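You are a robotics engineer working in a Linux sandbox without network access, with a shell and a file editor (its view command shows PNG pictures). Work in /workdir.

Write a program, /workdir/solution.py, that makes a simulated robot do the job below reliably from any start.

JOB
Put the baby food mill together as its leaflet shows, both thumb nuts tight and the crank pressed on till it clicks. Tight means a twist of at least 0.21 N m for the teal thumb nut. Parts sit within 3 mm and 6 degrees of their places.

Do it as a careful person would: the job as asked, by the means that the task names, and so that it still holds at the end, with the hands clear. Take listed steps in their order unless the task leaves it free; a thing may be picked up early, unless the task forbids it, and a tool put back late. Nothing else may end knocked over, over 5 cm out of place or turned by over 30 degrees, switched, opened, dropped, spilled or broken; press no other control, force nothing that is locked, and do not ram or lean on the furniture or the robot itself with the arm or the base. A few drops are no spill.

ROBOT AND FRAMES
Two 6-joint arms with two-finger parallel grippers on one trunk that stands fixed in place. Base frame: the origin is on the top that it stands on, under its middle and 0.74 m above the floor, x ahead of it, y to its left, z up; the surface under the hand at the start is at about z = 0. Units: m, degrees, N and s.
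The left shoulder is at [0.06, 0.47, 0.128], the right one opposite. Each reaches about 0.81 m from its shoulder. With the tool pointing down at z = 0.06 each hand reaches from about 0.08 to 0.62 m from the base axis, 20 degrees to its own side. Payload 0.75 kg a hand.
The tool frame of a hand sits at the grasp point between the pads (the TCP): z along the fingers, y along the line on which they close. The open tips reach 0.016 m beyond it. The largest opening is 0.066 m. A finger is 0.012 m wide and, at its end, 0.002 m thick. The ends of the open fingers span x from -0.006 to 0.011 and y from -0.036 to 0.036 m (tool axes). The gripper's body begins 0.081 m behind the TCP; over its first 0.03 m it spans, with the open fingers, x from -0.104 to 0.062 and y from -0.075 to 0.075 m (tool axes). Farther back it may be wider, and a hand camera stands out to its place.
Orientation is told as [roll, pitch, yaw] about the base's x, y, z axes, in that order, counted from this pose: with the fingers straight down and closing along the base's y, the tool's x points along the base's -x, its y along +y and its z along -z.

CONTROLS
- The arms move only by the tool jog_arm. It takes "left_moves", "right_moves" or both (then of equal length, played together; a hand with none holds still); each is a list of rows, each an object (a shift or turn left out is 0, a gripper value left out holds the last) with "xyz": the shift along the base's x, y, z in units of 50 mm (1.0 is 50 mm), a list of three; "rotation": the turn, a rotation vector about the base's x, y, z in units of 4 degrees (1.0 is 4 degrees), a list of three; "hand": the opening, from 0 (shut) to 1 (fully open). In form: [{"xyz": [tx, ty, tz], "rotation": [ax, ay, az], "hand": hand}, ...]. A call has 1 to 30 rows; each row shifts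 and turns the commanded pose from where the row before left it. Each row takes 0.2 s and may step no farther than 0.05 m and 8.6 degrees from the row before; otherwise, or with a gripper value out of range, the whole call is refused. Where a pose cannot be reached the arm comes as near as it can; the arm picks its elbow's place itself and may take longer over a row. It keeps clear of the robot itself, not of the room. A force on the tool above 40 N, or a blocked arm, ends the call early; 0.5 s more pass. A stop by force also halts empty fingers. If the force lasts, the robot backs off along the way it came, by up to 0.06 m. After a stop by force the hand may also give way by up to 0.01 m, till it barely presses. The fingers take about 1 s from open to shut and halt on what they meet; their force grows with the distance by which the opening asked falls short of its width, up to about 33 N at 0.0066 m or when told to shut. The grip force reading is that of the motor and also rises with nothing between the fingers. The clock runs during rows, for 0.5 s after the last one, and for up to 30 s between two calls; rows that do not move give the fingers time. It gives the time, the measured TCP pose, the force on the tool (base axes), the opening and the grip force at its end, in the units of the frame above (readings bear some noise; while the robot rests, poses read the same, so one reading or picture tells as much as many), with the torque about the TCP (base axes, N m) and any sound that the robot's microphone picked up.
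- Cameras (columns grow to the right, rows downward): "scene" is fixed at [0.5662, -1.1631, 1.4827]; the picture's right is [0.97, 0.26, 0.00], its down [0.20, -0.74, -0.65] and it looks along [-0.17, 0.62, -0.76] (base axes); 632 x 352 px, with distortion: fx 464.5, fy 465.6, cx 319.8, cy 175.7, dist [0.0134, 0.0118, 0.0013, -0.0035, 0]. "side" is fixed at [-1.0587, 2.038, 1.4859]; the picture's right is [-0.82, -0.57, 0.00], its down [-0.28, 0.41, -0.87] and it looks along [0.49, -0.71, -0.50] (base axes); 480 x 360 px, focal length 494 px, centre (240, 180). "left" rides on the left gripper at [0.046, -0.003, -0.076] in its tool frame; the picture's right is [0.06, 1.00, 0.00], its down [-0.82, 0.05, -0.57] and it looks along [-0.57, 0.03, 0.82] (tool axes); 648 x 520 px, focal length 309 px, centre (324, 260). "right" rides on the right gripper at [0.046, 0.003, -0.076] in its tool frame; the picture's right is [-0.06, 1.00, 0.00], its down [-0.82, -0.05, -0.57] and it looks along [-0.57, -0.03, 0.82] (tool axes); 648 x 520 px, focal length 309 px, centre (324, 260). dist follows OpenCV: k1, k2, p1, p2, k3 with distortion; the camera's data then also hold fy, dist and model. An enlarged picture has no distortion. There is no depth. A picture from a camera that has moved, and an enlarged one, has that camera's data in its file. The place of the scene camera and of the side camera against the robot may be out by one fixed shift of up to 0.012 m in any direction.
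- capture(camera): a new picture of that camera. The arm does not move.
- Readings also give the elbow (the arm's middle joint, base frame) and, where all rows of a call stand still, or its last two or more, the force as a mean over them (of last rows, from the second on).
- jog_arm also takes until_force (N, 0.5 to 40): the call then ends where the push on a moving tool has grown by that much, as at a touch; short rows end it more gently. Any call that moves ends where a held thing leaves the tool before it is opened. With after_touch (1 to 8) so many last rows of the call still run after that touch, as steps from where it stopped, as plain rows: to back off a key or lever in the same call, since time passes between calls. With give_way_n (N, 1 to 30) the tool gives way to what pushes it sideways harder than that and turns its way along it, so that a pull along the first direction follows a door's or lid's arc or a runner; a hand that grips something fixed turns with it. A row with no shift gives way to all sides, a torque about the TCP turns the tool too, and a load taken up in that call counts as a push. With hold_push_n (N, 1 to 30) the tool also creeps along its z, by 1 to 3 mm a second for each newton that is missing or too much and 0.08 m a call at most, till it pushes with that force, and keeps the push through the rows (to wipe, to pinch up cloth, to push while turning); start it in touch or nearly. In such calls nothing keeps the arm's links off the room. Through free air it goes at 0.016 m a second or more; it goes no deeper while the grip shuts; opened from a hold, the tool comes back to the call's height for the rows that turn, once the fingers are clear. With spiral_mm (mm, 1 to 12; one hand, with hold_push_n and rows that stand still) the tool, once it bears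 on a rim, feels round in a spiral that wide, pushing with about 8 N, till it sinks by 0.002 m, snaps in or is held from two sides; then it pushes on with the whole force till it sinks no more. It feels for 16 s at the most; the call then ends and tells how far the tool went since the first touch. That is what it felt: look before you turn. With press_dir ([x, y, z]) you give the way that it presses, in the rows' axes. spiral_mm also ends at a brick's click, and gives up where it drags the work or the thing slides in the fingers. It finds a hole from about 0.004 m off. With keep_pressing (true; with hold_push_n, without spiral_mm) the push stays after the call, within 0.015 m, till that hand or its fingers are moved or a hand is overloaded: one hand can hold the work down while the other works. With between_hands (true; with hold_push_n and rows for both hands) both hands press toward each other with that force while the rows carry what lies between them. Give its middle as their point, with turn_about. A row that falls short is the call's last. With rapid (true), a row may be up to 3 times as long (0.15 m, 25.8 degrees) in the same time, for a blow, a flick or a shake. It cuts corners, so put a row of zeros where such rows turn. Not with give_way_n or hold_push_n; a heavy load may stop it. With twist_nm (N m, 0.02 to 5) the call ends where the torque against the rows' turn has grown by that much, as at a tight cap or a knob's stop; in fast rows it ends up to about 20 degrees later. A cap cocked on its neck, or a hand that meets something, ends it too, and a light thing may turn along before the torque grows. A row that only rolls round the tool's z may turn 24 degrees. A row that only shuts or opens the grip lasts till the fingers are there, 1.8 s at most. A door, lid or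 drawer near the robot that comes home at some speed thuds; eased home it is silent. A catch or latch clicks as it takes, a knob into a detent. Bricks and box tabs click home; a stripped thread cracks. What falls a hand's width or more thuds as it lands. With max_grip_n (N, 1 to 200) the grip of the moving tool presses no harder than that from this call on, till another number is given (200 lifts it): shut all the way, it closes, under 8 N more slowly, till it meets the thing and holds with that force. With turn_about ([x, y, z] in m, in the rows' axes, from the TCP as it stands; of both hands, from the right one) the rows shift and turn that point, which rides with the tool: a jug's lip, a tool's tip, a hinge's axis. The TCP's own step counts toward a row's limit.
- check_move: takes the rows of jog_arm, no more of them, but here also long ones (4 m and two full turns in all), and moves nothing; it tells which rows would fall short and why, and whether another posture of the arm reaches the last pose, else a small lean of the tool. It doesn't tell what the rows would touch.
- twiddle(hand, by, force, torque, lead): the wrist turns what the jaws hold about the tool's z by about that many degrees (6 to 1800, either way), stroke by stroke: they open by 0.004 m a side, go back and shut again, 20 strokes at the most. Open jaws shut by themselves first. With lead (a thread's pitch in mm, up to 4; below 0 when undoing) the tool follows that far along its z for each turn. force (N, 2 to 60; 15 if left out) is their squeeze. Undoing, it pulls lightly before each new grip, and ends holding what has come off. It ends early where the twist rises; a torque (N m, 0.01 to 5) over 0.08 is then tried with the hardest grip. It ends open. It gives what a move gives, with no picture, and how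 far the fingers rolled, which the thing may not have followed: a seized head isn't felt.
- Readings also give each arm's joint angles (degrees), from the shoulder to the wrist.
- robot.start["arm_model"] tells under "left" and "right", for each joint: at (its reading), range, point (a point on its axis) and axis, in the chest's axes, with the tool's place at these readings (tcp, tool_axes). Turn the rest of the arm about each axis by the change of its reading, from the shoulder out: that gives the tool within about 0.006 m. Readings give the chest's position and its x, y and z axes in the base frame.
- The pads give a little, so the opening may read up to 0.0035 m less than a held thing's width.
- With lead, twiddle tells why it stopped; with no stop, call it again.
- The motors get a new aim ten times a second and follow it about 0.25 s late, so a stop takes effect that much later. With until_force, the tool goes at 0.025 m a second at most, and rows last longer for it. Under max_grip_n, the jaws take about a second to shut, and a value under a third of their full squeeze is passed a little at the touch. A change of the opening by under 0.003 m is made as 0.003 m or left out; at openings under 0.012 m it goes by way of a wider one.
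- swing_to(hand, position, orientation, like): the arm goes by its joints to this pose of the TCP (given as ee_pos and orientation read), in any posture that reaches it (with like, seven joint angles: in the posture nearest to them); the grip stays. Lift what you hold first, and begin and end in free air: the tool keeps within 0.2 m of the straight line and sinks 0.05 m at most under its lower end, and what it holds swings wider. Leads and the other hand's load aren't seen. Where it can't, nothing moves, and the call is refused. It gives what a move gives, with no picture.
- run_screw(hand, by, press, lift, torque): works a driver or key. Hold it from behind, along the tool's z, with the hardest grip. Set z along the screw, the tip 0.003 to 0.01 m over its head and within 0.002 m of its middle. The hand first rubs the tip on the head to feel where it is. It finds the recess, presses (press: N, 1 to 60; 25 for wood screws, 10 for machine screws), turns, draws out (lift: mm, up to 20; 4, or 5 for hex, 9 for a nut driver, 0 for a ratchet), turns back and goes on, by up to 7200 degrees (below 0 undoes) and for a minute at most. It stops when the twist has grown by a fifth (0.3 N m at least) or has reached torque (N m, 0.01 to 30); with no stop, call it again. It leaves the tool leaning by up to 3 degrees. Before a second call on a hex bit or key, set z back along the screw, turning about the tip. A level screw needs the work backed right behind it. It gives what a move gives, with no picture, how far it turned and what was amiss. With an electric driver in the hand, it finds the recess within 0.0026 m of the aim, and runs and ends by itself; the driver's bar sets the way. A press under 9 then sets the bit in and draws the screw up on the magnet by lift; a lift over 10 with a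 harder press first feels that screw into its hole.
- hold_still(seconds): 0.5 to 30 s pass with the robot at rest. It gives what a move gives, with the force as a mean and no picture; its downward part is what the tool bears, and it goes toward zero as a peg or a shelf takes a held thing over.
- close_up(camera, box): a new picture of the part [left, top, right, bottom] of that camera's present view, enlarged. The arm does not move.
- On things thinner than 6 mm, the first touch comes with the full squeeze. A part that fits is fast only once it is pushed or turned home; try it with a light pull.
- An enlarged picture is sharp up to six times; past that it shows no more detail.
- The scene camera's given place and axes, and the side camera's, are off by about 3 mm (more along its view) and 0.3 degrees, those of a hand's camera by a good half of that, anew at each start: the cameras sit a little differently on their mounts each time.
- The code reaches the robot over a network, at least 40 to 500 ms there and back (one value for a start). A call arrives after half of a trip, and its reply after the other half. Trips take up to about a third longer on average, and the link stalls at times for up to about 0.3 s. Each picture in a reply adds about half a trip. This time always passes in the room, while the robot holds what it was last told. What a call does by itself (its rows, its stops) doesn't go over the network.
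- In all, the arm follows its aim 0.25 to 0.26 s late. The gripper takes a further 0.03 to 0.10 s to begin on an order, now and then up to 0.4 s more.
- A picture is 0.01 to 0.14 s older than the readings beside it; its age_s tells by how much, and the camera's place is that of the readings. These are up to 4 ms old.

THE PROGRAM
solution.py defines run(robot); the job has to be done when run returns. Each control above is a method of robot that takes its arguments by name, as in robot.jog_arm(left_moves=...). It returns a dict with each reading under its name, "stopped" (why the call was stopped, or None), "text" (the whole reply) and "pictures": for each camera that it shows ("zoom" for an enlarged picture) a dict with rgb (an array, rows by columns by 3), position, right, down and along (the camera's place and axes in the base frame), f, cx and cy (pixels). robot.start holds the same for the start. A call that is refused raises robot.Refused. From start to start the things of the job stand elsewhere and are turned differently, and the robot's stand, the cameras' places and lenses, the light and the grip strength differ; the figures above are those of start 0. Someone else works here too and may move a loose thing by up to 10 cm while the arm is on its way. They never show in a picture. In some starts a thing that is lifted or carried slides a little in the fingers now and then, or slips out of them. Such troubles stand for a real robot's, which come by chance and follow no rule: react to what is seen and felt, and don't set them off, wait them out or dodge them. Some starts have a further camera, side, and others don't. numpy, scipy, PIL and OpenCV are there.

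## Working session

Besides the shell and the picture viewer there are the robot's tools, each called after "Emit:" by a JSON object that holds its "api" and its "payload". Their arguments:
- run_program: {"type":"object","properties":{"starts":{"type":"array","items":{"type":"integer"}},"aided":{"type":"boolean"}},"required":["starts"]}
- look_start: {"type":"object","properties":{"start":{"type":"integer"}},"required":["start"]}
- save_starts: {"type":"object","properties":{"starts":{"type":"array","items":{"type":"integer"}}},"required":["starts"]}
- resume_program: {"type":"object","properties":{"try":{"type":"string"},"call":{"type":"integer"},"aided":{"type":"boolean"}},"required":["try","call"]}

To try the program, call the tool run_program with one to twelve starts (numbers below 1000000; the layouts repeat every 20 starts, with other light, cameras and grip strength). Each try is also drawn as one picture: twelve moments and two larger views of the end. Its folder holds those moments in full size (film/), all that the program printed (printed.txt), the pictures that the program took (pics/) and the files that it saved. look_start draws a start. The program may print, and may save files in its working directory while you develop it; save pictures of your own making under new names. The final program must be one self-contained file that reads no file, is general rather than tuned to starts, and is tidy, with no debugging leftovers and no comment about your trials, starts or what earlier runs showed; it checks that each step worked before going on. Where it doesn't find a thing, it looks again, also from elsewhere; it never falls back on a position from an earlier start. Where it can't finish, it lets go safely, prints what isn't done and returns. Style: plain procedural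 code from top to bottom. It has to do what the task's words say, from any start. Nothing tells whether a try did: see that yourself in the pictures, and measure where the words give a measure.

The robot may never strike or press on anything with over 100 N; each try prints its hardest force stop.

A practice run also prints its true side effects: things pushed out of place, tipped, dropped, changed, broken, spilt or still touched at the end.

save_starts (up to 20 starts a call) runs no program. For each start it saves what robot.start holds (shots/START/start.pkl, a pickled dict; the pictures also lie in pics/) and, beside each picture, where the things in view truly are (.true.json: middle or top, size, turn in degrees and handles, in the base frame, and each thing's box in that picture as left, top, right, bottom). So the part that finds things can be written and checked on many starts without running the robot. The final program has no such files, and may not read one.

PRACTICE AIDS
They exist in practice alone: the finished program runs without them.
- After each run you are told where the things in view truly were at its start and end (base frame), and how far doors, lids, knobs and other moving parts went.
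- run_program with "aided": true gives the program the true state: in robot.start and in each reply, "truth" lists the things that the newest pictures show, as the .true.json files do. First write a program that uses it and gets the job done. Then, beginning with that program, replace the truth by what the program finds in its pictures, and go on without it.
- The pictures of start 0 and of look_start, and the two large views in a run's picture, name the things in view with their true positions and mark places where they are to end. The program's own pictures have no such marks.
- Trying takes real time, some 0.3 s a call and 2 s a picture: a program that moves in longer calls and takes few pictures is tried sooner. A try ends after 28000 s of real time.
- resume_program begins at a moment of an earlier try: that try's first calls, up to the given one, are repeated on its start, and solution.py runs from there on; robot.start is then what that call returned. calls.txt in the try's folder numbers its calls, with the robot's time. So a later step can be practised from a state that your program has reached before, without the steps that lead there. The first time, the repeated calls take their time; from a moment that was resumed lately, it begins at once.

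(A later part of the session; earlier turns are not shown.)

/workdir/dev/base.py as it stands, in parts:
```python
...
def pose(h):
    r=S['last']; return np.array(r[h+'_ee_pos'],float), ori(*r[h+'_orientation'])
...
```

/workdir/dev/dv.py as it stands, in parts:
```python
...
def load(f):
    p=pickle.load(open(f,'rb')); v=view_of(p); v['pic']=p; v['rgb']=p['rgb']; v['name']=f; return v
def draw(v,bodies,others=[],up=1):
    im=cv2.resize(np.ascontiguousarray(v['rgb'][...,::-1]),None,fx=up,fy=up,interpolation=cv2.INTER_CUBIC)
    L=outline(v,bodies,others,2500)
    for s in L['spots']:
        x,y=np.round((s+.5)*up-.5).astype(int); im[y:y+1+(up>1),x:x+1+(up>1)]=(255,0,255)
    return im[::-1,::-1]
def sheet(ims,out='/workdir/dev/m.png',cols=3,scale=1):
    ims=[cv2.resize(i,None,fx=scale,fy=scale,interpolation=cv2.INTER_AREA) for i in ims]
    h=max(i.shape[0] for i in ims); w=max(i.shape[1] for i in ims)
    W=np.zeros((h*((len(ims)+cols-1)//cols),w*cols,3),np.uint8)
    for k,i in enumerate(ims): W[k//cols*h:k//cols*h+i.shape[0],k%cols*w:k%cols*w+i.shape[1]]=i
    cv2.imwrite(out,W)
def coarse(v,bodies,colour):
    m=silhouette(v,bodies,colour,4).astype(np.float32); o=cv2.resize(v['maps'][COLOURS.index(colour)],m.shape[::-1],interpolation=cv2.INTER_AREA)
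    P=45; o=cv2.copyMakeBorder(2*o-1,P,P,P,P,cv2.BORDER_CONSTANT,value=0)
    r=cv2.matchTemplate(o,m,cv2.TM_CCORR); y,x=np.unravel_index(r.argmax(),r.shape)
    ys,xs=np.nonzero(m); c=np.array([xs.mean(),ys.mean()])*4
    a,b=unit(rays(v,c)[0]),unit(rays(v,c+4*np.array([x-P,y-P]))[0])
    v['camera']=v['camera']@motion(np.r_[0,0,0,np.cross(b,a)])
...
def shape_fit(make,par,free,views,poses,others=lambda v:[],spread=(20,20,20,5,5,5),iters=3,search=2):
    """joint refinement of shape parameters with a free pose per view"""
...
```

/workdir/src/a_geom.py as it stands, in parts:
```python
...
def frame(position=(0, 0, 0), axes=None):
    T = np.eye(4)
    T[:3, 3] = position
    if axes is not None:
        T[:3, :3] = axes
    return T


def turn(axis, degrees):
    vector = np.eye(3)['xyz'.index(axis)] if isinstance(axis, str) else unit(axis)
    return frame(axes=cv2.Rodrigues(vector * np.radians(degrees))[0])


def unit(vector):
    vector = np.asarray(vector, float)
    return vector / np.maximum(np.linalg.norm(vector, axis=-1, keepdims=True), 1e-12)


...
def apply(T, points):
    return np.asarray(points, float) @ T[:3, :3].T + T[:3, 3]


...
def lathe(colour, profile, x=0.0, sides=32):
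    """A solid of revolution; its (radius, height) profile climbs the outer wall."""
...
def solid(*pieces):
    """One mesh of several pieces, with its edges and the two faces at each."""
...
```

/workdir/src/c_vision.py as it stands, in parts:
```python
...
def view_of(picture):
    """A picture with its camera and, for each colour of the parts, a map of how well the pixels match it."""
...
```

View /workdir/dev/m.png

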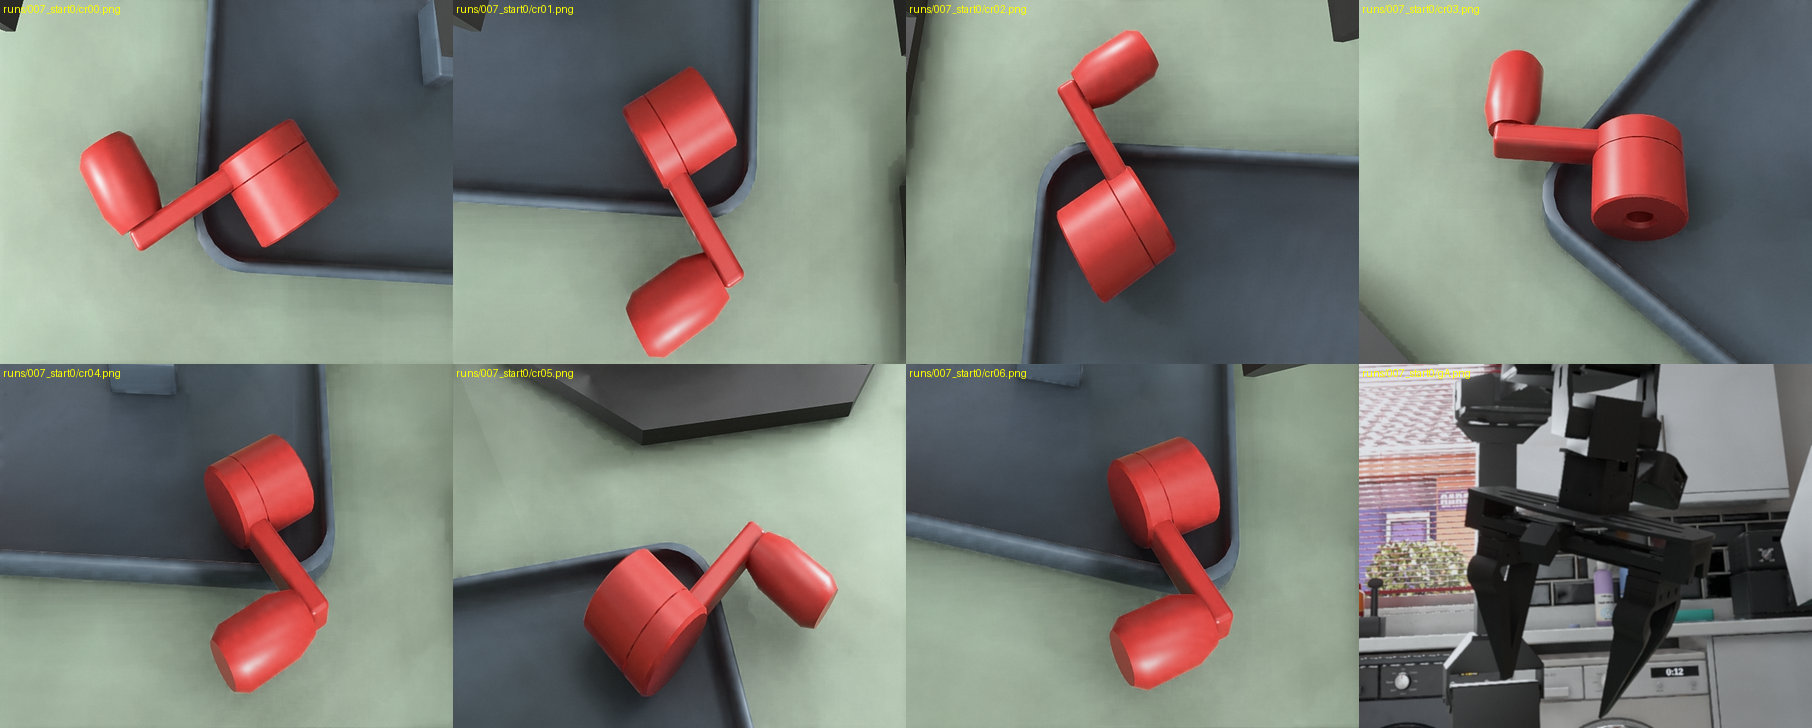

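```bash
cd /workdir; cat > dev/s2.py <<'E'
exec(open('/workdir/dev/dv.py').read())
import sys
R4='runs/004_start17/'
def tube(c,ro,z0,z1,ri,ch,x=0,sides=32,b=0.0):
    return lathe(c,[(ri+ch,z0),(ro,z0),(ro,z1),(ri+ch,z1),(ri,z1-ch),(ri,z0+ch)],x,sides)
def at(x,y,z,yaw): return frame((x,y,z))@turn('z',yaw)
def hopper(p):
    ps=[lathe('orange',[(p['rh'],0),(p['rb'],0),(p['rb'],p['zb']),(p['ro'],57),(p['ri'],57),(p['rf'],p['zc']),(p['rf'],p['zf']),(p['rh'],p['zf'])],sides=48)]
    for s in(-1,1):
        ps+=[tube('orange',p['tr'],p['t0'],p['t1'],p['ti'],p['tc'],s*72,24),box('orange',(s*50,s*63),(-p['wy'],p['wy']),(p['w0'],p['w1']))]
    return solid(*ps)
def crank(p):
    return solid(lathe('red',[(0,p['sd']),(3.3,p['sd']),(3.3,1.5),(p['sc'],0),(p['r'],0),(p['r'],p['h']-.8),(p['r']-.8,p['h']),(0,p['h'])]),
      box('red',(10,p['ax']),(-p['ay'],p['ay']),(p['a0'],p['a1'])),
      lathe('red',[(0,p['a1']),(p['k0'],p['a1']),(p['k1'],p['kz1']),(p['k2'],p['kz2']),(p['k3'],45),(0,45)],p['kx'],24))
def sieve(p): return solid(lathe('steel',[(0,0),(31,0),(31,p['t']),(0,p['t'])],sides=48),lathe('cream',[(0,p['t']),(p['r'],p['t']),(p['r'],p['h']),(p['rc'],p['h']),(p['ri'],p['h']-1.2),(p['ri'],3),(0,3)]))
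def sleeve(p): return solid(tube('green',9,0,p['h'],p['ri'],p['c']))
def nut(p): return solid(tube('teal',p['r'],0,16,p['ri'],p['c']))
def bridge(p): return solid(box('cream',(-62,62),(-p['y'],p['y']),(0,p['h'])),tube('cream',p['rm'],0,p['h'],p['im'],p['cm']),*[tube('cream',p['re'],0,p['h'],p['ie'],p['ce'],s*72) for s in(-1,1)])
def paddle(p):
    ps=[lathe('steel',[(0,0),(p['p0'],0),(p['p1'],2),(p['p1'],p['c0']),(4,p['c1']),(p['r'],p['s']),(p['rt'],p['s']+.3),(p['rt'],76),(0,76)],sides=20),lathe('yellow',[(0,p['c0']),(p['cr'],p['c0']),(p['cr'],p['c1']),(0,p['c1'])])]
    for s in(0,180): ps.append(box('yellow',(p['b0'],p['b1']),(-p['bt'],p['bt']),(-p['bh'],p['bh']),turn('z',s)@frame((0,0,p['bz']))@turn('x',p['ba'])))
    return solid(*ps)
jobs=dict(
 hopper=(hopper,dict(rh=21,rb=35,zb=10,ro=52.5,ri=50.3,rf=32,zc=10,zf=6,tr=10.5,t0=5,t1=55,ti=5.6,tc=2.2,wy=3,w0=35,w1=54),'orange',[R4+'hop_top.pkl',R4+'hop_45.pkl'],at(.385,.325,.004,-90)),
 sieve=(sieve,dict(t=1.5,r=7,h=17,rc=4.7,ri=3.4),'cream',[R4+'sieve_top.pkl',R4+'sieve_30.pkl'],at(.429,-.16,.004,0)),
 sleeve=(sleeve,dict(h=25,ri=4.4,c=1.2),'green',[R4+'sleeve_top.pkl',R4+'sleeve_30.pkl'],at(.386,-.224,.004,0)),
 nut=(nut,dict(r=14.5,ri=4.2,c=.8),'teal',[R4+'nut_top.pkl',R4+'nut_35.pkl'],at(.33,-.185,.004,0)),
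 bridge=(bridge,dict(y=8,h=12,rm=12,im=4.4,cm=2.5,re=13,ie=5.5,ce=2.5),'cream',[R4+'bridge_top.pkl',R4+'bridge_35.pkl'],at(.294,-.276,.004,176)),
 crank=(crank,dict(sd=12,sc=4.8,r=12.5,h=23,ax=40,ay=5,a0=17,a1=22,k0=6,k1=8.3,kz1=28,k2=8,kz2=39,k3=5.5,kx=35),'red',[f'runs/007_start0/cr0{i}.pkl' for i in range(7)],None),
 paddle=(paddle,dict(p0=2,p1=3,c0=14,c1=20,r=4,s=65,rt=3,cr=9,b0=9,b1=28,bt=1.2,bh=10,bz=10,ba=35),'yellow',[R4+'paddle_top.pkl',R4+'paddle_40.pkl'],None))
ims=[]
for n in sys.argv[1:]:
    make,par,col,fs,T=jobs[n]; vs=[load(f) for f in fs]; mesh=make(par); poses=[]
    Ts=[T]
    if n=='crank': Ts=[at(.228,.437,.017,125)@turn('x',s)@frame((-.0155,0,-.0225)) for s in(90,-90)]
    if n=='paddle': Ts=[at(.497,-.353,.007,a)@turn('x',96)@frame((0,0,-.038)) for a in(32,212)]
    for v in vs:
        best=[]; c0=v['camera']
        for T in Ts:
            v['camera']=c0; coarse(v,[(mesh,T)],col); M,s,_=fit([v],[(mesh,T)],[],T,(10,10,10,6,6,6),5); best.append((s,M@T,v['camera']))
        s,P,v['camera']=max(best,key=lambda b:b[0]); poses.append(P)
    print(n)
    for s in (3,2,1.2): par=shape_fit(make,par,list(par),vs,poses,search=s,spread=(10,10,10,3,3,3)) 
    ims+=[draw(v,[(make(par),P)]) for v,P in list(zip(vs,poses))[:4:1 if n!='crank' else 3]]
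sheet(ims,cols=4,scale=.75)
E
python3 dev/s2.py hopper sieve sleeve bridge crank paddle | grep -v sd\ | awk 'NR%7==1||NR%7==6||NR%7==0'
```

```text
hopper
{'rh': 21.74, 'rb': 33.63, 'zb': 10.52, 'ro': 54.03, 'ri': 51.4, 'rf': 31.93, 'zc': 10.03, 'zf': 6.98, 'tr': 10.4, 't0': 7.44, 't1': 56.85, 'ti': 5.6, 'tc': 1.98, 'wy': 3.04, 'w0': 34.18, 'w1': 54.75} 
 shares [0.96 0.99] 
sieve
{'t': -0.25, 'r': 6.9, 'h': 16.63, 'rc': 4.39, 'ri': 5.8} 
 shares [1.   0.66] 
sleeve
{'h': 22.9, 'ri': 4.85, 'c': -0.24} 
 shares [0.99 0.9 ] 
bridge
{'y': 8.14, 'h': 11.01, 'rm': 13.11, 'im': 4.4, 'cm': 2.5, 're': 13.05, 'ie': 5.46, 'ce': 2.0} 
 shares [0.97 0.83] 
crank
{'sd': 12.0, 'sc': 4.56, 'r': 12.5, 'h': 22.97, 'ax': 39.77, 'ay': 4.18, 'a0': 16.01, 'a1': 21.87, 'k0': 5.97, 'k1': 7.97, 'kz1': 28.02, 'k2': 7.93, 'kz2': 42.08, 'k3': 5.89, 'kx': 36.17} 
 shares [1.   1.   1.   0.99 0.98 0.91 0.99] 
paddle
{'p0': -0.33, 'p1': 2.99, 'c0': 14.0, 'c1': 21.15, 'r': 3.86, 's': 62.98, 'rt': 2.04, 'cr': 8.99, 'b0': 8.94, 'b1': 27.83, 'bt': 1.01, 'bh': 8.94, 'bz': 10.57, 'ba': 30.7} 
 shares [0.95 0.92] 
```

View /workdir/dev/m.png

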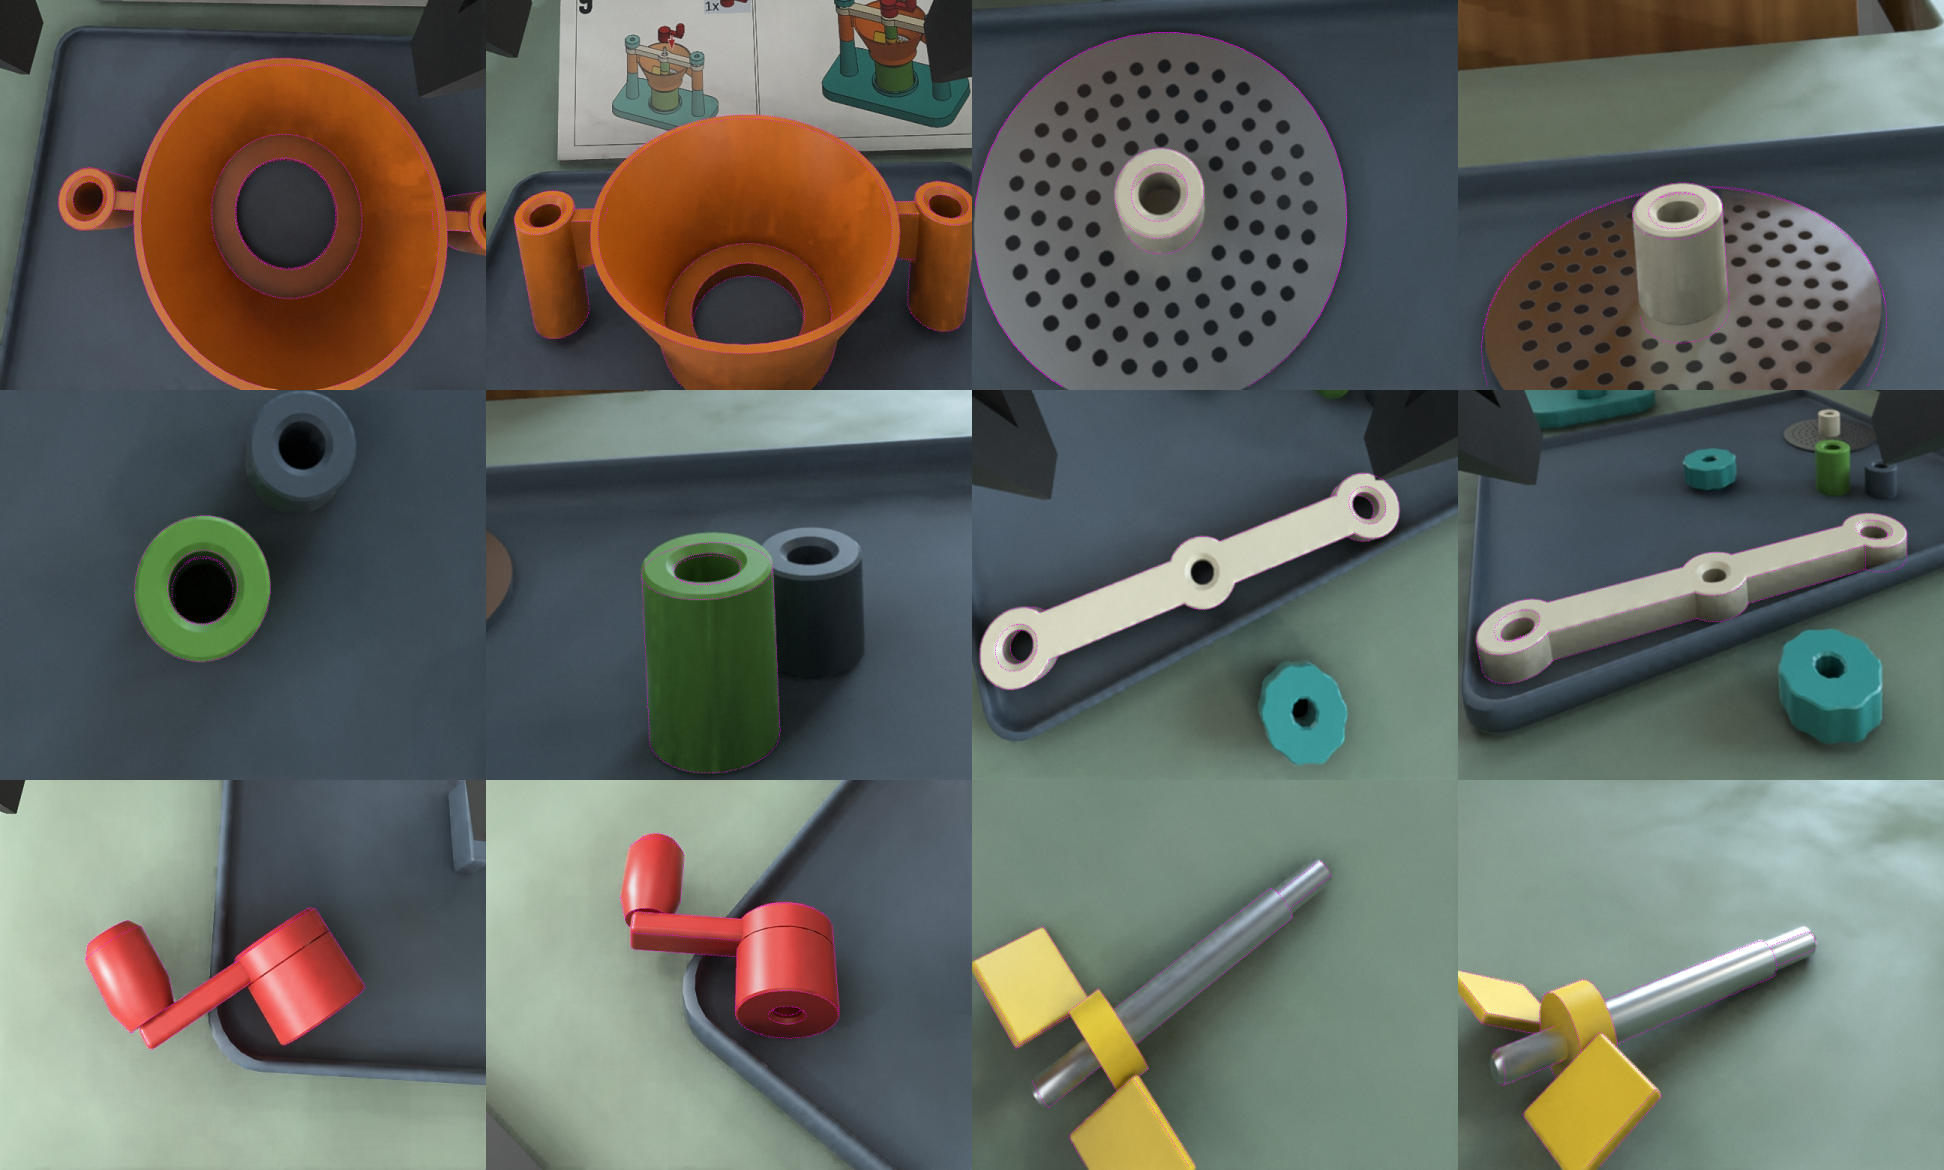

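```bash
cd /workdir; cat > src/d_arm.py <<'E'


# ---------------------------------------------------------------- the arms

HANDS = ('left', 'right')
JOINTS = [0, 1, 3, 4, 5, 6]
DOWN = frame(axes=np.diag([-1.0, 1.0, -1.0]))
OPEN = 66 * MM
state = {}
arms = {}


class Trouble(Exception):
    """A step did not go as it should."""


def call(control, **arguments):
    reply = getattr(state['robot'], control)(**arguments)
    if 'left_ee_pos' in reply:
        state['reply'] = reply
    return reply


def set_up(robot):
    state.update(robot=robot, reply=robot.start)
    chest = frame(robot.start['chest position'], np.array(robot.start['chest axes']).T)
    for hand in HANDS:
        model = robot.start['arm_model'][hand]
        u, _, vt = np.linalg.svd(np.array(model['tool_axes']).T)
        arms[hand] = dict(at=np.radians(model['at'])[JOINTS], limits=np.radians(model['range'])[JOINTS],
                          axes=unit(np.array(model['axis'])[JOINTS]) @ chest[:3, :3].T,
                          points=apply(chest, model['point'])[JOINTS], tool=chest @ frame(model['tcp'], u @ vt),
                          offsets=np.zeros(6), base=np.eye(4), mount=np.eye(4), held=None)
        arms[hand]['lens'] = inv(read_pose(hand)) @ view_of(robot.start['pictures'][hand])['camera']
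        arms[hand]['command'] = joints(hand)


def chain(hand, q):
    """The tool's pose for these joint angles, its Jacobian and the joints' places."""
    arm, T, axes, points = arms[hand], np.eye(4), [], []
    for axis, point, change in zip(arm['axes'], arm['points'], q - arm['at']):
        axes.append(T[:3, :3] @ axis)
        points.append(T[:3, :3] @ point + T[:3, 3])
        R = cv2.Rodrigues(axis * change)[0]
        T = T @ frame(point - R @ point, R)
    T, axes, points = T @ arm['tool'], np.array(axes), np.array(points)
    return T, np.r_[np.cross(axes, T[:3, 3] - points).T, axes.T], points


def read_pose(hand):
    axes = Rotation.from_euler('xyz', state['reply'][hand + '_orientation'], degrees=True).as_matrix()
    return frame(state['reply'][hand + '_ee_pos'], axes) @ DOWN


def joints(hand):
    """The joint angles, made finer with the reading of the tool's pose."""
    q = np.radians(state['reply'][hand + '_joint angles'])[JOINTS]
    T, J, _ = chain(hand, q)
    return q + np.linalg.solve(J.T @ J + 1e-5 * np.eye(6), J.T @ gap(T, read_pose(hand)))


def tool(hand, q=None):
    """Where the tool truly is, by the calibration."""
    q = joints(hand) if q is None else q
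    return arms[hand]['base'] @ chain(hand, q + arms[hand]['offsets'])[0]


def opening(hand):
    return state['reply'][hand + '_grip_width']


def posture(hand, pose, near=None, margin=6):
    """Joint readings that put the tool at this pose, or None where the arm cannot get there with ease."""
    arm = arms[hand]
    goal = inv(arm['base']) @ pose
    if near is None:
        q = np.radians([0.0, 10, 80, 0, 80, 0])
        T, J, points = chain(hand, q)
        wrist = goal[:3, 3] - goal[:3, 2] * np.linalg.norm(T[:3, 3] - points[4]) - points[1]
        if np.linalg.norm(wrist) > np.linalg.norm(points[2] - points[1]) + np.linalg.norm(points[4] - points[2]):
            return None
        q[0] = (np.arctan2(wrist[1], wrist[0]) - np.arctan2(*(points[4] - points[1])[1::-1])) * J[5, 0]
        T, J, _ = chain(hand, q)
        twist = Rotation.from_matrix(goal[:3, :3] @ T[:3, :3].T).as_quat()
        q[5] = 2 * np.arctan2(twist[:3] @ J[3:, 5], twist[3])
    else:
        q = near + arm['offsets']
    for _ in range(20):
        T, J, _ = chain(hand, q)
        miss = gap(T, goal)
        if np.abs(miss).max() < 2e-5:
            break
        step = np.linalg.solve(J.T @ J + 1e-5 * np.eye(6), J.T @ miss)
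        q = q + step * min(1, 0.6 / np.abs(step).max())
    else:
        return None
    q = (q - arm['offsets'] + np.pi) % (2 * np.pi) - np.pi
    inside = np.all((q > arm['limits'][:, 0] + np.radians(margin)) & (q < arm['limits'][:, 1] - np.radians(margin)))
    elbow, roll, pitch = np.degrees(q[2:5])
    return q if inside and 18 + margin < elbow < 158 - margin and abs(roll) < 110 - margin and pitch > 12 + margin else None


def rows_between(hand, start, end, speed):
    """Joint angles from start to end, a row's step apart, easing in and out."""
    poses = [chain(hand, start + (end - start) * s)[0] for s in np.linspace(0, 1, 5)]
    steps = np.array([gap(a, b) for a, b in zip(poses, poses[1:])]) * 4
    count = max(np.linalg.norm(steps[:, :3], axis=1).max() / (0.2 * speed),
                np.degrees(np.linalg.norm(steps[:, 3:], axis=1).max()) / 7)
    count = int(np.ceil(count))
    pace = np.ones(max(count, 1)) if count < 4 else np.r_[0.35, 0.7, np.ones(count - 2), 0.7, 0.35]
    return [start + (end - start) * s for s in np.cumsum(pace) / pace.sum()]


def send(hand, path, **options):
    """Command a row for each set of joint angles. Tells whether all rows were carried out."""
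    arm = arms[hand]
    for first in range(0, len(path), 30):
        poses = [chain(hand, q)[0] for q in [arm['command']] + path[first:first + 30]]
        steps = [gap(a, b) for a, b in zip(poses, poses[1:])]
        rows = [{'xyz': (s[:3] / 0.05).tolist(), 'rotation': (np.degrees(s[3:]) / 4).tolist()} for s in steps]
        reply = call('jog_arm', **{hand + '_moves': rows}, **options)
        arm['command'] = path[first:first + 30][-1]
        if reply['stopped'] or 'out of reach' in reply['text']:
            arm['command'] = joints(hand)
            return False
    return True


def pointing(position, yaw=0, pitch=0, roll=0):
    return frame(position) @ turn('z', yaw) @ turn('y', pitch) @ turn('x', roll) @ DOWN
E
cat > solution.py <<'E'
import pickle
for f in ('a_geom','c_vision','d_arm'): exec(open(f'/workdir/src/{f}.py').read())
def run(robot):
    set_up(robot); log=[]; rng=np.random.default_rng(0)
    def go(h,q,tag,speed=.15,wait=1):
        q0=joints(h); ok=send(h,rows_between(h,arms[h]['command'],q,speed)+[q]*wait)
        log.append((tag,h,q0,q,joints(h),ok,state['reply'][h+'_wrist_force'],state['reply'][h+'_wrist_torque'],chain(h,joints(h))[1]))
    for h,s in (('left',1),('right',-1)):
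        go(h,posture(h,pointing((.3,.3*s,.25),-30*s)),'park')
    for h,s in (('left',1),('right',-1)):
        for c in ((.28,.1*s,.21),(.25,.35*s,.13)):
            q=posture(h,pointing(c,-30*s,-10))
            go(h,q,'big')
            for k in range(6): go(h,q+np.radians(2)*rng.choice([-1,1],6),'mid')
        go(h,posture(h,pointing((.14,.1*s,.15),-60*s)),'big')
        call('jog_arm',**{h+'_moves':[{'hand':0}]})
        for z in (.06,.04,.03,.02,.01,0,-.01,-.02,-.03,0,.03,.1):
            go(h,posture(h,pointing((.14,.1*s,z),-60*s)),f'z{z}',.05)
        go(h,posture(h,pointing((.25,.35*s,.25),-30*s)),'park')
    pickle.dump((log,arms),open('log.pkl','wb'))
E
cat > dev/k3.py <<'E'
exec(open('/workdir/dev/dv.py').read()); exec(open('/workdir/src/d_arm.py').read())
for f in sorted(glob.glob(sys.argv[1]+'*/log.pkl')):
    log,A=pickle.load(open(f,'rb')); arms.update(A)
    for h in HANDS:
        L=[l for l in log if l[1]==h and l[0] in('mid','big','park')]
        mv=np.degrees([l[4]-l[2] for l in L]); lag=np.degrees([l[3]-l[4] for l in L]); tau=np.array([l[8].T@np.r_[l[6],l[7]] for l in L])
        st=lambda X,s,fn:np.array([fn(X[mv[:,j]*s>1.5,j]) for j in range(6)])
        up,dn=st(lag,1,np.mean),st(lag,-1,np.mean)
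        print(f[5:-8],h,'half',(up-dn)/2,'mid',(up+dn)/2,'sd',(st(lag,1,np.std)+st(lag,-1,np.std))/2,'tau',(st(tau,1,np.mean)-st(tau,-1,np.mean))/2, all(l[5] for l in L))
        for l in log:
            if l[1]==h and l[0] in('z0.03','z0','z-0.01','z-0.02','z-0.03') and 'start0' in f: print('   ',l[0],chain(h,l[4])[0][:3,3]*1000,np.degrees(l[3]-l[4]),l[6],l[8].T@np.r_[l[6],l[7]],l[5])
E
```

```text
(no output)
```

Emit:
{"api": "run_program", "payload": {"starts": [0,24,51], "aided": true}}

```text
start 0: the program ran to its end; ended at 122 s after 60 calls; force stops 6, the hardest at 61 N; side effects: none; picture: runs/008_start0/film.png
truly, at the start (base frame, m): food mill stand middle [0.295, 0.07, 0.077], turned -90.0 degrees; green catch cup middle [0.27, 0.27, 0.028], turned -90.0 degrees; orange mill hopper middle [0.385, 0.325, 0.033], turned -90.0 degrees; sieve disc middle [0.342, -0.337, 0.009], turned 27.0 degrees; yellow mill paddle middle [0.407, -0.293, 0.042], turned -91.0 degrees; green spacer sleeve middle [0.343, -0.248, 0.016], turned 99.0 degrees; cream mill bridge middle [0.26, -0.185, 0.01], turned -90.0 degrees; teal thumb nut middle [0.33, -0.185, 0.012], turned -90.0 degrees; teal thumb nut middle [0.08, -0.212, 0.008], turned -130.0 degrees; red mill crank middle [0.228, 0.437, 0.017], turned 125.0 degrees; paddle tray middle [0.335, -0.185, 0.01], turned -90.0 degrees; hopper tray middle [0.335, 0.325, 0.01], turned -90.0 degrees; food mill leaflet middle [0.599, 0.223, 0.133], turned -88.0 degrees
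truly, at the end (base frame, m): food mill stand middle [0.295, 0.07, 0.077], turned -90.0 degrees; green catch cup middle [0.27, 0.27, 0.028], turned -90.0 degrees; orange mill hopper middle [0.385, 0.325, 0.033], turned -90.0 degrees; sieve disc middle [0.342, -0.337, 0.009], turned 27.0 degrees; yellow mill paddle middle [0.407, -0.293, 0.042], turned -91.0 degrees; green spacer sleeve middle [0.343, -0.248, 0.016], turned 99.0 degrees; cream mill bridge middle [0.26, -0.185, 0.01], turned -90.0 degrees; teal thumb nut middle [0.33, -0.185, 0.012], turned -90.0 degrees; teal thumb nut middle [0.08, -0.212, 0.008], turned -130.0 degrees; red mill crank middle [0.228, 0.437, 0.017], turned 125.0 degrees; hopper tray middle [0.335, 0.325, 0.01], turned -90.0 degrees; paddle tray middle [0.335, -0.185, 0.01], turned -90.0 degrees; food mill leaflet middle [0.599, 0.223, 0.133], turned -88.0 degrees

start 24: the program ran to its end; ended at 115 s after 60 calls; force stops 8, the hardest at 60 N; side effects: none; picture: runs/008_start24/film.png
truly, at the start (base frame, m): food mill stand middle [0.295, 0.07, 0.077], turned -90.0 degrees; green catch cup middle [0.277, 0.479, 0.024], turned -114.0 degrees; orange mill hopper middle [0.385, 0.325, 0.033], turned -90.0 degrees; sieve disc middle [0.405, -0.13, 0.013], turned -90.0 degrees; yellow mill paddle middle [0.462, -0.349, 0.038], turned -69.0 degrees; green spacer sleeve middle [0.372, -0.243, 0.016], turned -74.0 degrees; cream mill bridge middle [0.26, -0.185, 0.01], turned -90.0 degrees; teal thumb nut middle [0.33, -0.185, 0.012], turned -90.0 degrees; teal thumb nut middle [0.301, -0.33, 0.008], turned 118.0 degrees; red mill crank middle [0.23, 0.371, 0.014], turned -72.0 degrees; paddle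 tray middle [0.335, -0.185, 0.01], turned -90.0 degrees; food mill leaflet middle [0.608, 0.194, 0.133], turned -91.0 degrees; hopper tray middle [0.335, 0.325, 0.01], turned -90.0 degrees
truly, at the end (base frame, m): food mill stand middle [0.295, 0.07, 0.077], turned -90.0 degrees; green catch cup middle [0.277, 0.479, 0.024], turned -114.0 degrees; orange mill hopper middle [0.385, 0.325, 0.033], turned -90.0 degrees; sieve disc middle [0.405, -0.13, 0.013], turned -90.0 degrees; yellow mill paddle middle [0.462, -0.349, 0.038], turned -69.0 degrees; green spacer sleeve middle [0.372, -0.243, 0.016], turned -74.0 degrees; cream mill bridge middle [0.26, -0.185, 0.01], turned -90.0 degrees; teal thumb nut middle [0.33, -0.185, 0.012], turned -90.0 degrees; teal thumb nut middle [0.301, -0.33, 0.008], turned 118.0 degrees; red mill crank middle [0.23, 0.371, 0.014], turned -72.0 degrees; hopper tray middle [0.335, 0.325, 0.01], turned -90.0 degrees; paddle tray middle [0.335, -0.185, 0.01], turned -90.0 degrees; food mill leaflet middle [0.608, 0.194, 0.133], turned -91.0 degrees

start 51: the program ran to its end; ended at 123 s after 60 calls; force stops 7, the hardest at 70 N; side effects: none; picture: runs/008_start51/film.png
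truly, at the start (base frame, m): food mill stand middle [0.295, 0.02, 0.077], turned -90.0 degrees; green catch cup middle [0.27, 0.22, 0.028], turned -90.0 degrees; orange mill hopper middle [0.385, 0.275, 0.033], turned -90.0 degrees; sieve disc middle [0.405, -0.18, 0.013], turned -90.0 degrees; yellow mill paddle middle [0.343, -0.385, 0.038], turned 16.0 degrees; green spacer sleeve middle [0.445, -0.262, 0.016], turned -113.0 degrees; cream mill bridge middle [0.26, -0.235, 0.01], turned -90.0 degrees; teal thumb nut middle [0.33, -0.235, 0.012], turned -90.0 degrees; teal thumb nut middle [0.097, -0.241, 0.008], turned -92.0 degrees; red mill crank middle [0.272, 0.434, 0.01], turned 20.0 degrees; paddle tray middle [0.335, -0.235, 0.01], turned -90.0 degrees; hopper tray middle [0.335, 0.275, 0.01], turned -90.0 degrees; food mill leaflet middle [0.592, 0.145, 0.133], turned -87.0 degrees
truly, at the end (base frame, m): food mill stand middle [0.295, 0.02, 0.077], turned -90.0 degrees; green catch cup middle [0.27, 0.22, 0.028], turned -90.0 degrees; orange mill hopper middle [0.385, 0.275, 0.033], turned -90.0 degrees; sieve disc middle [0.405, -0.18, 0.013], turned -90.0 degrees; yellow mill paddle middle [0.343, -0.385, 0.038], turned 16.0 degrees; green spacer sleeve middle [0.445, -0.262, 0.016], turned -113.0 degrees; cream mill bridge middle [0.26, -0.235, 0.01], turned -90.0 degrees; teal thumb nut middle [0.33, -0.235, 0.012], turned -90.0 degrees; teal thumb nut middle [0.097, -0.241, 0.008], turned -92.0 degrees; red mill crank middle [0.272, 0.434, 0.01], turned 20.0 degrees; hopper tray middle [0.335, 0.275, 0.01], turned -90.0 degrees; paddle tray middle [0.335, -0.235, 0.01], turned -90.0 degrees; food mill leaflet middle [0.592, 0.145, 0.133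], turned -87.0 degrees
```

```bash
cd /workdir; python3 dev/k3.py runs/008 | sed 's/  */ /g'
```

```text
008_start0 left half [0.02 0.65 0.62 0.13 0.35 0.04] mid [ 0.41 0.48 -0.16 -0.98 -0.73 0.81] sd [0.43 0.53 0.47 0.39 0.56 0.64] tau [-0.02 -0.26 -0.83 -0.02 -0.01 -0. ] True
 z0.03 [139.5 102.6 36.3] [ 0.45 1.47 -0.78 -1.02 -0. 0.84] [1.0, -0.5, 1.4] [-0.36 -0.46 -0.48 -0.14 -0.02 0.03] True
 z0 [139.2 103.5 16. ] [ 0.42 2.87 -0.7 -1.03 -1.4 0.97] [-2.0, 13.0, 30.8] [-0.27 -9.52 -1.71 -0.09 3.1 -0.02] True
 z-0.01 [138.1 102.1 16.4] [ 0.26 4.18 -0.27 -1.16 -2.79 0.9 ] [0.2, -0.2, 0.0] [-0.04 -0.13 -0.19 0.01 -0.15 -0.02] False
 z-0.02 [138.5 101.3 16.3] [ 0.15 5.46 0.1 -0.8 -4.22 0.56] [0.3, 0.9, 4.2] [-0.19 -1.48 -0.69 -0.03 0.15 0.01] False
 z-0.03 [138.5 101.4 16.2] [ 0.35 6.87 0.27 -1.3 -5.68 1.09] [-0.5, 1.8, 5.4] [ 0.04 -1.81 -0.56 0.05 0.36 0. ] False
 z0 [138.4 101.2 16.4] [-0.23 2.79 -0.48 0.08 -1.17 -0.48] [-3.8, 18.1, 30.2] [-0.09 -8.95 0.25 0.1 3.94 0.07] True
 z0.03 [138.4 104.3 24.1] [-0.2 -0.5 -0.61 0.24 0.11 -0.54] [-0.2, -0.6, -1.8] [ 0.11 0.47 0.08 0.09 -0.26 0.01] True
008_start0 right half [0.31 0.51 0.83 0.04 0.09 0.08] mid [ 0.58 0.32 -0.43 -0.62 0.1 0.75] sd [0.72 0.34 0.26 0.49 0.51 0.79] tau [-0.13 -0.02 -1.12 -0.02 -0.12 0. ] True
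 z0.03 [ 142.8 -102.7 34.3] [ 0.62 1.11 -0.7 -0.28 0.19 0.19] [0.8, 1.0, 1.4] [-0.21 -0.59 -0.73 -0.1 -0.18 0. ] True
 z0 [ 143. -102.6 12. ] [ 0.65 2.21 -0.62 -0.3 -0.67 0.25] [-0.6, -7.8, 25.0] [-0.43 -8.06 -2.46 -0.16 1.92 0. ] True
 z-0.01 [ 141.9 -101.4 12.1] [ 0.54 3.58 -0.37 -0.52 -1.83 0.37] [0.2, 1.3, -1.1] [ 0.02 0.21 -0.3 0.05 -0.31 0.01] False
 z-0.02 [ 142.4 -101.6 12. ] [ 0.45 4.89 -0.04 -0.1 -3.46 -0.09] [0.5, 0.3, 3.5] [-0.15 -1.27 -0.89 -0.05 -0. -0.01] False
 z-0.03 [ 142.4 -101.6 12. ] [ 0.45 6.24 0.26 -0.1 -5.11 0.02] [-0.5, 1.9, 4.2] [ 0.32 -1.69 -1.58 0.16 -0.27 0.02] False
 z0 [ 142.8 -101.7 12. ] [ 0.46 1.99 -0.27 0.03 -0.99 -0.06] [-3.2, -15.9, 25.8] [-0.16 -7.53 0.51 0.02 3.5 0.02] True
 z0.03 [ 140. -105. 21.5] [ 0.16 -0.88 -0.64 0.02 0.26 -0.05] [-0.4, 0.1, -2.0] [ 0.08 0.67 0.39 0.13 -0.09 0.07] True
008_start24 left half [ 0.07 0.61 0.52 0.13 0.33 -0.05] mid [ 0.54 0.53 0.24 -1.08 -0.86 0.92] sd [0.61 0.41 0.26 0.46 0.58 0.74] tau [-0.09 -0.19 -0.68 -0.05 0.01 -0.01] True
008_start24 right half [0.09 0.45 0.61 0.13 0.2 0.09] mid [ 0.08 -0.11 0.17 -0.41 -0.25 0.02] sd [0.12 0.32 0.13 0.3 0.14 0.27] tau [-0.12 -0.06 -1.08 0.01 -0.1 -0.01] True
008_start51 left half [0.15 0.55 0.46 0.11 0.32 0.14] mid [ 0.36 0.29 0.49 -1.11 -1.2 0.86] sd [0.42 0.52 0.32 0.38 0.71 0.65] tau [-0.01 -0.25 -0.83 -0.02 0.03 -0. ] True
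008_start51 right half [0.23 0.44 0.61 0.11 0.12 0.2 ] mid [ 0.36 0.39 -0.42 -0.34 -0.14 0.58] sd [0.24 0.38 0.41 0.26 0.41 0.48] tau [ 0.1 -0.1 -0.9 0. -0.04 -0.01] True
```

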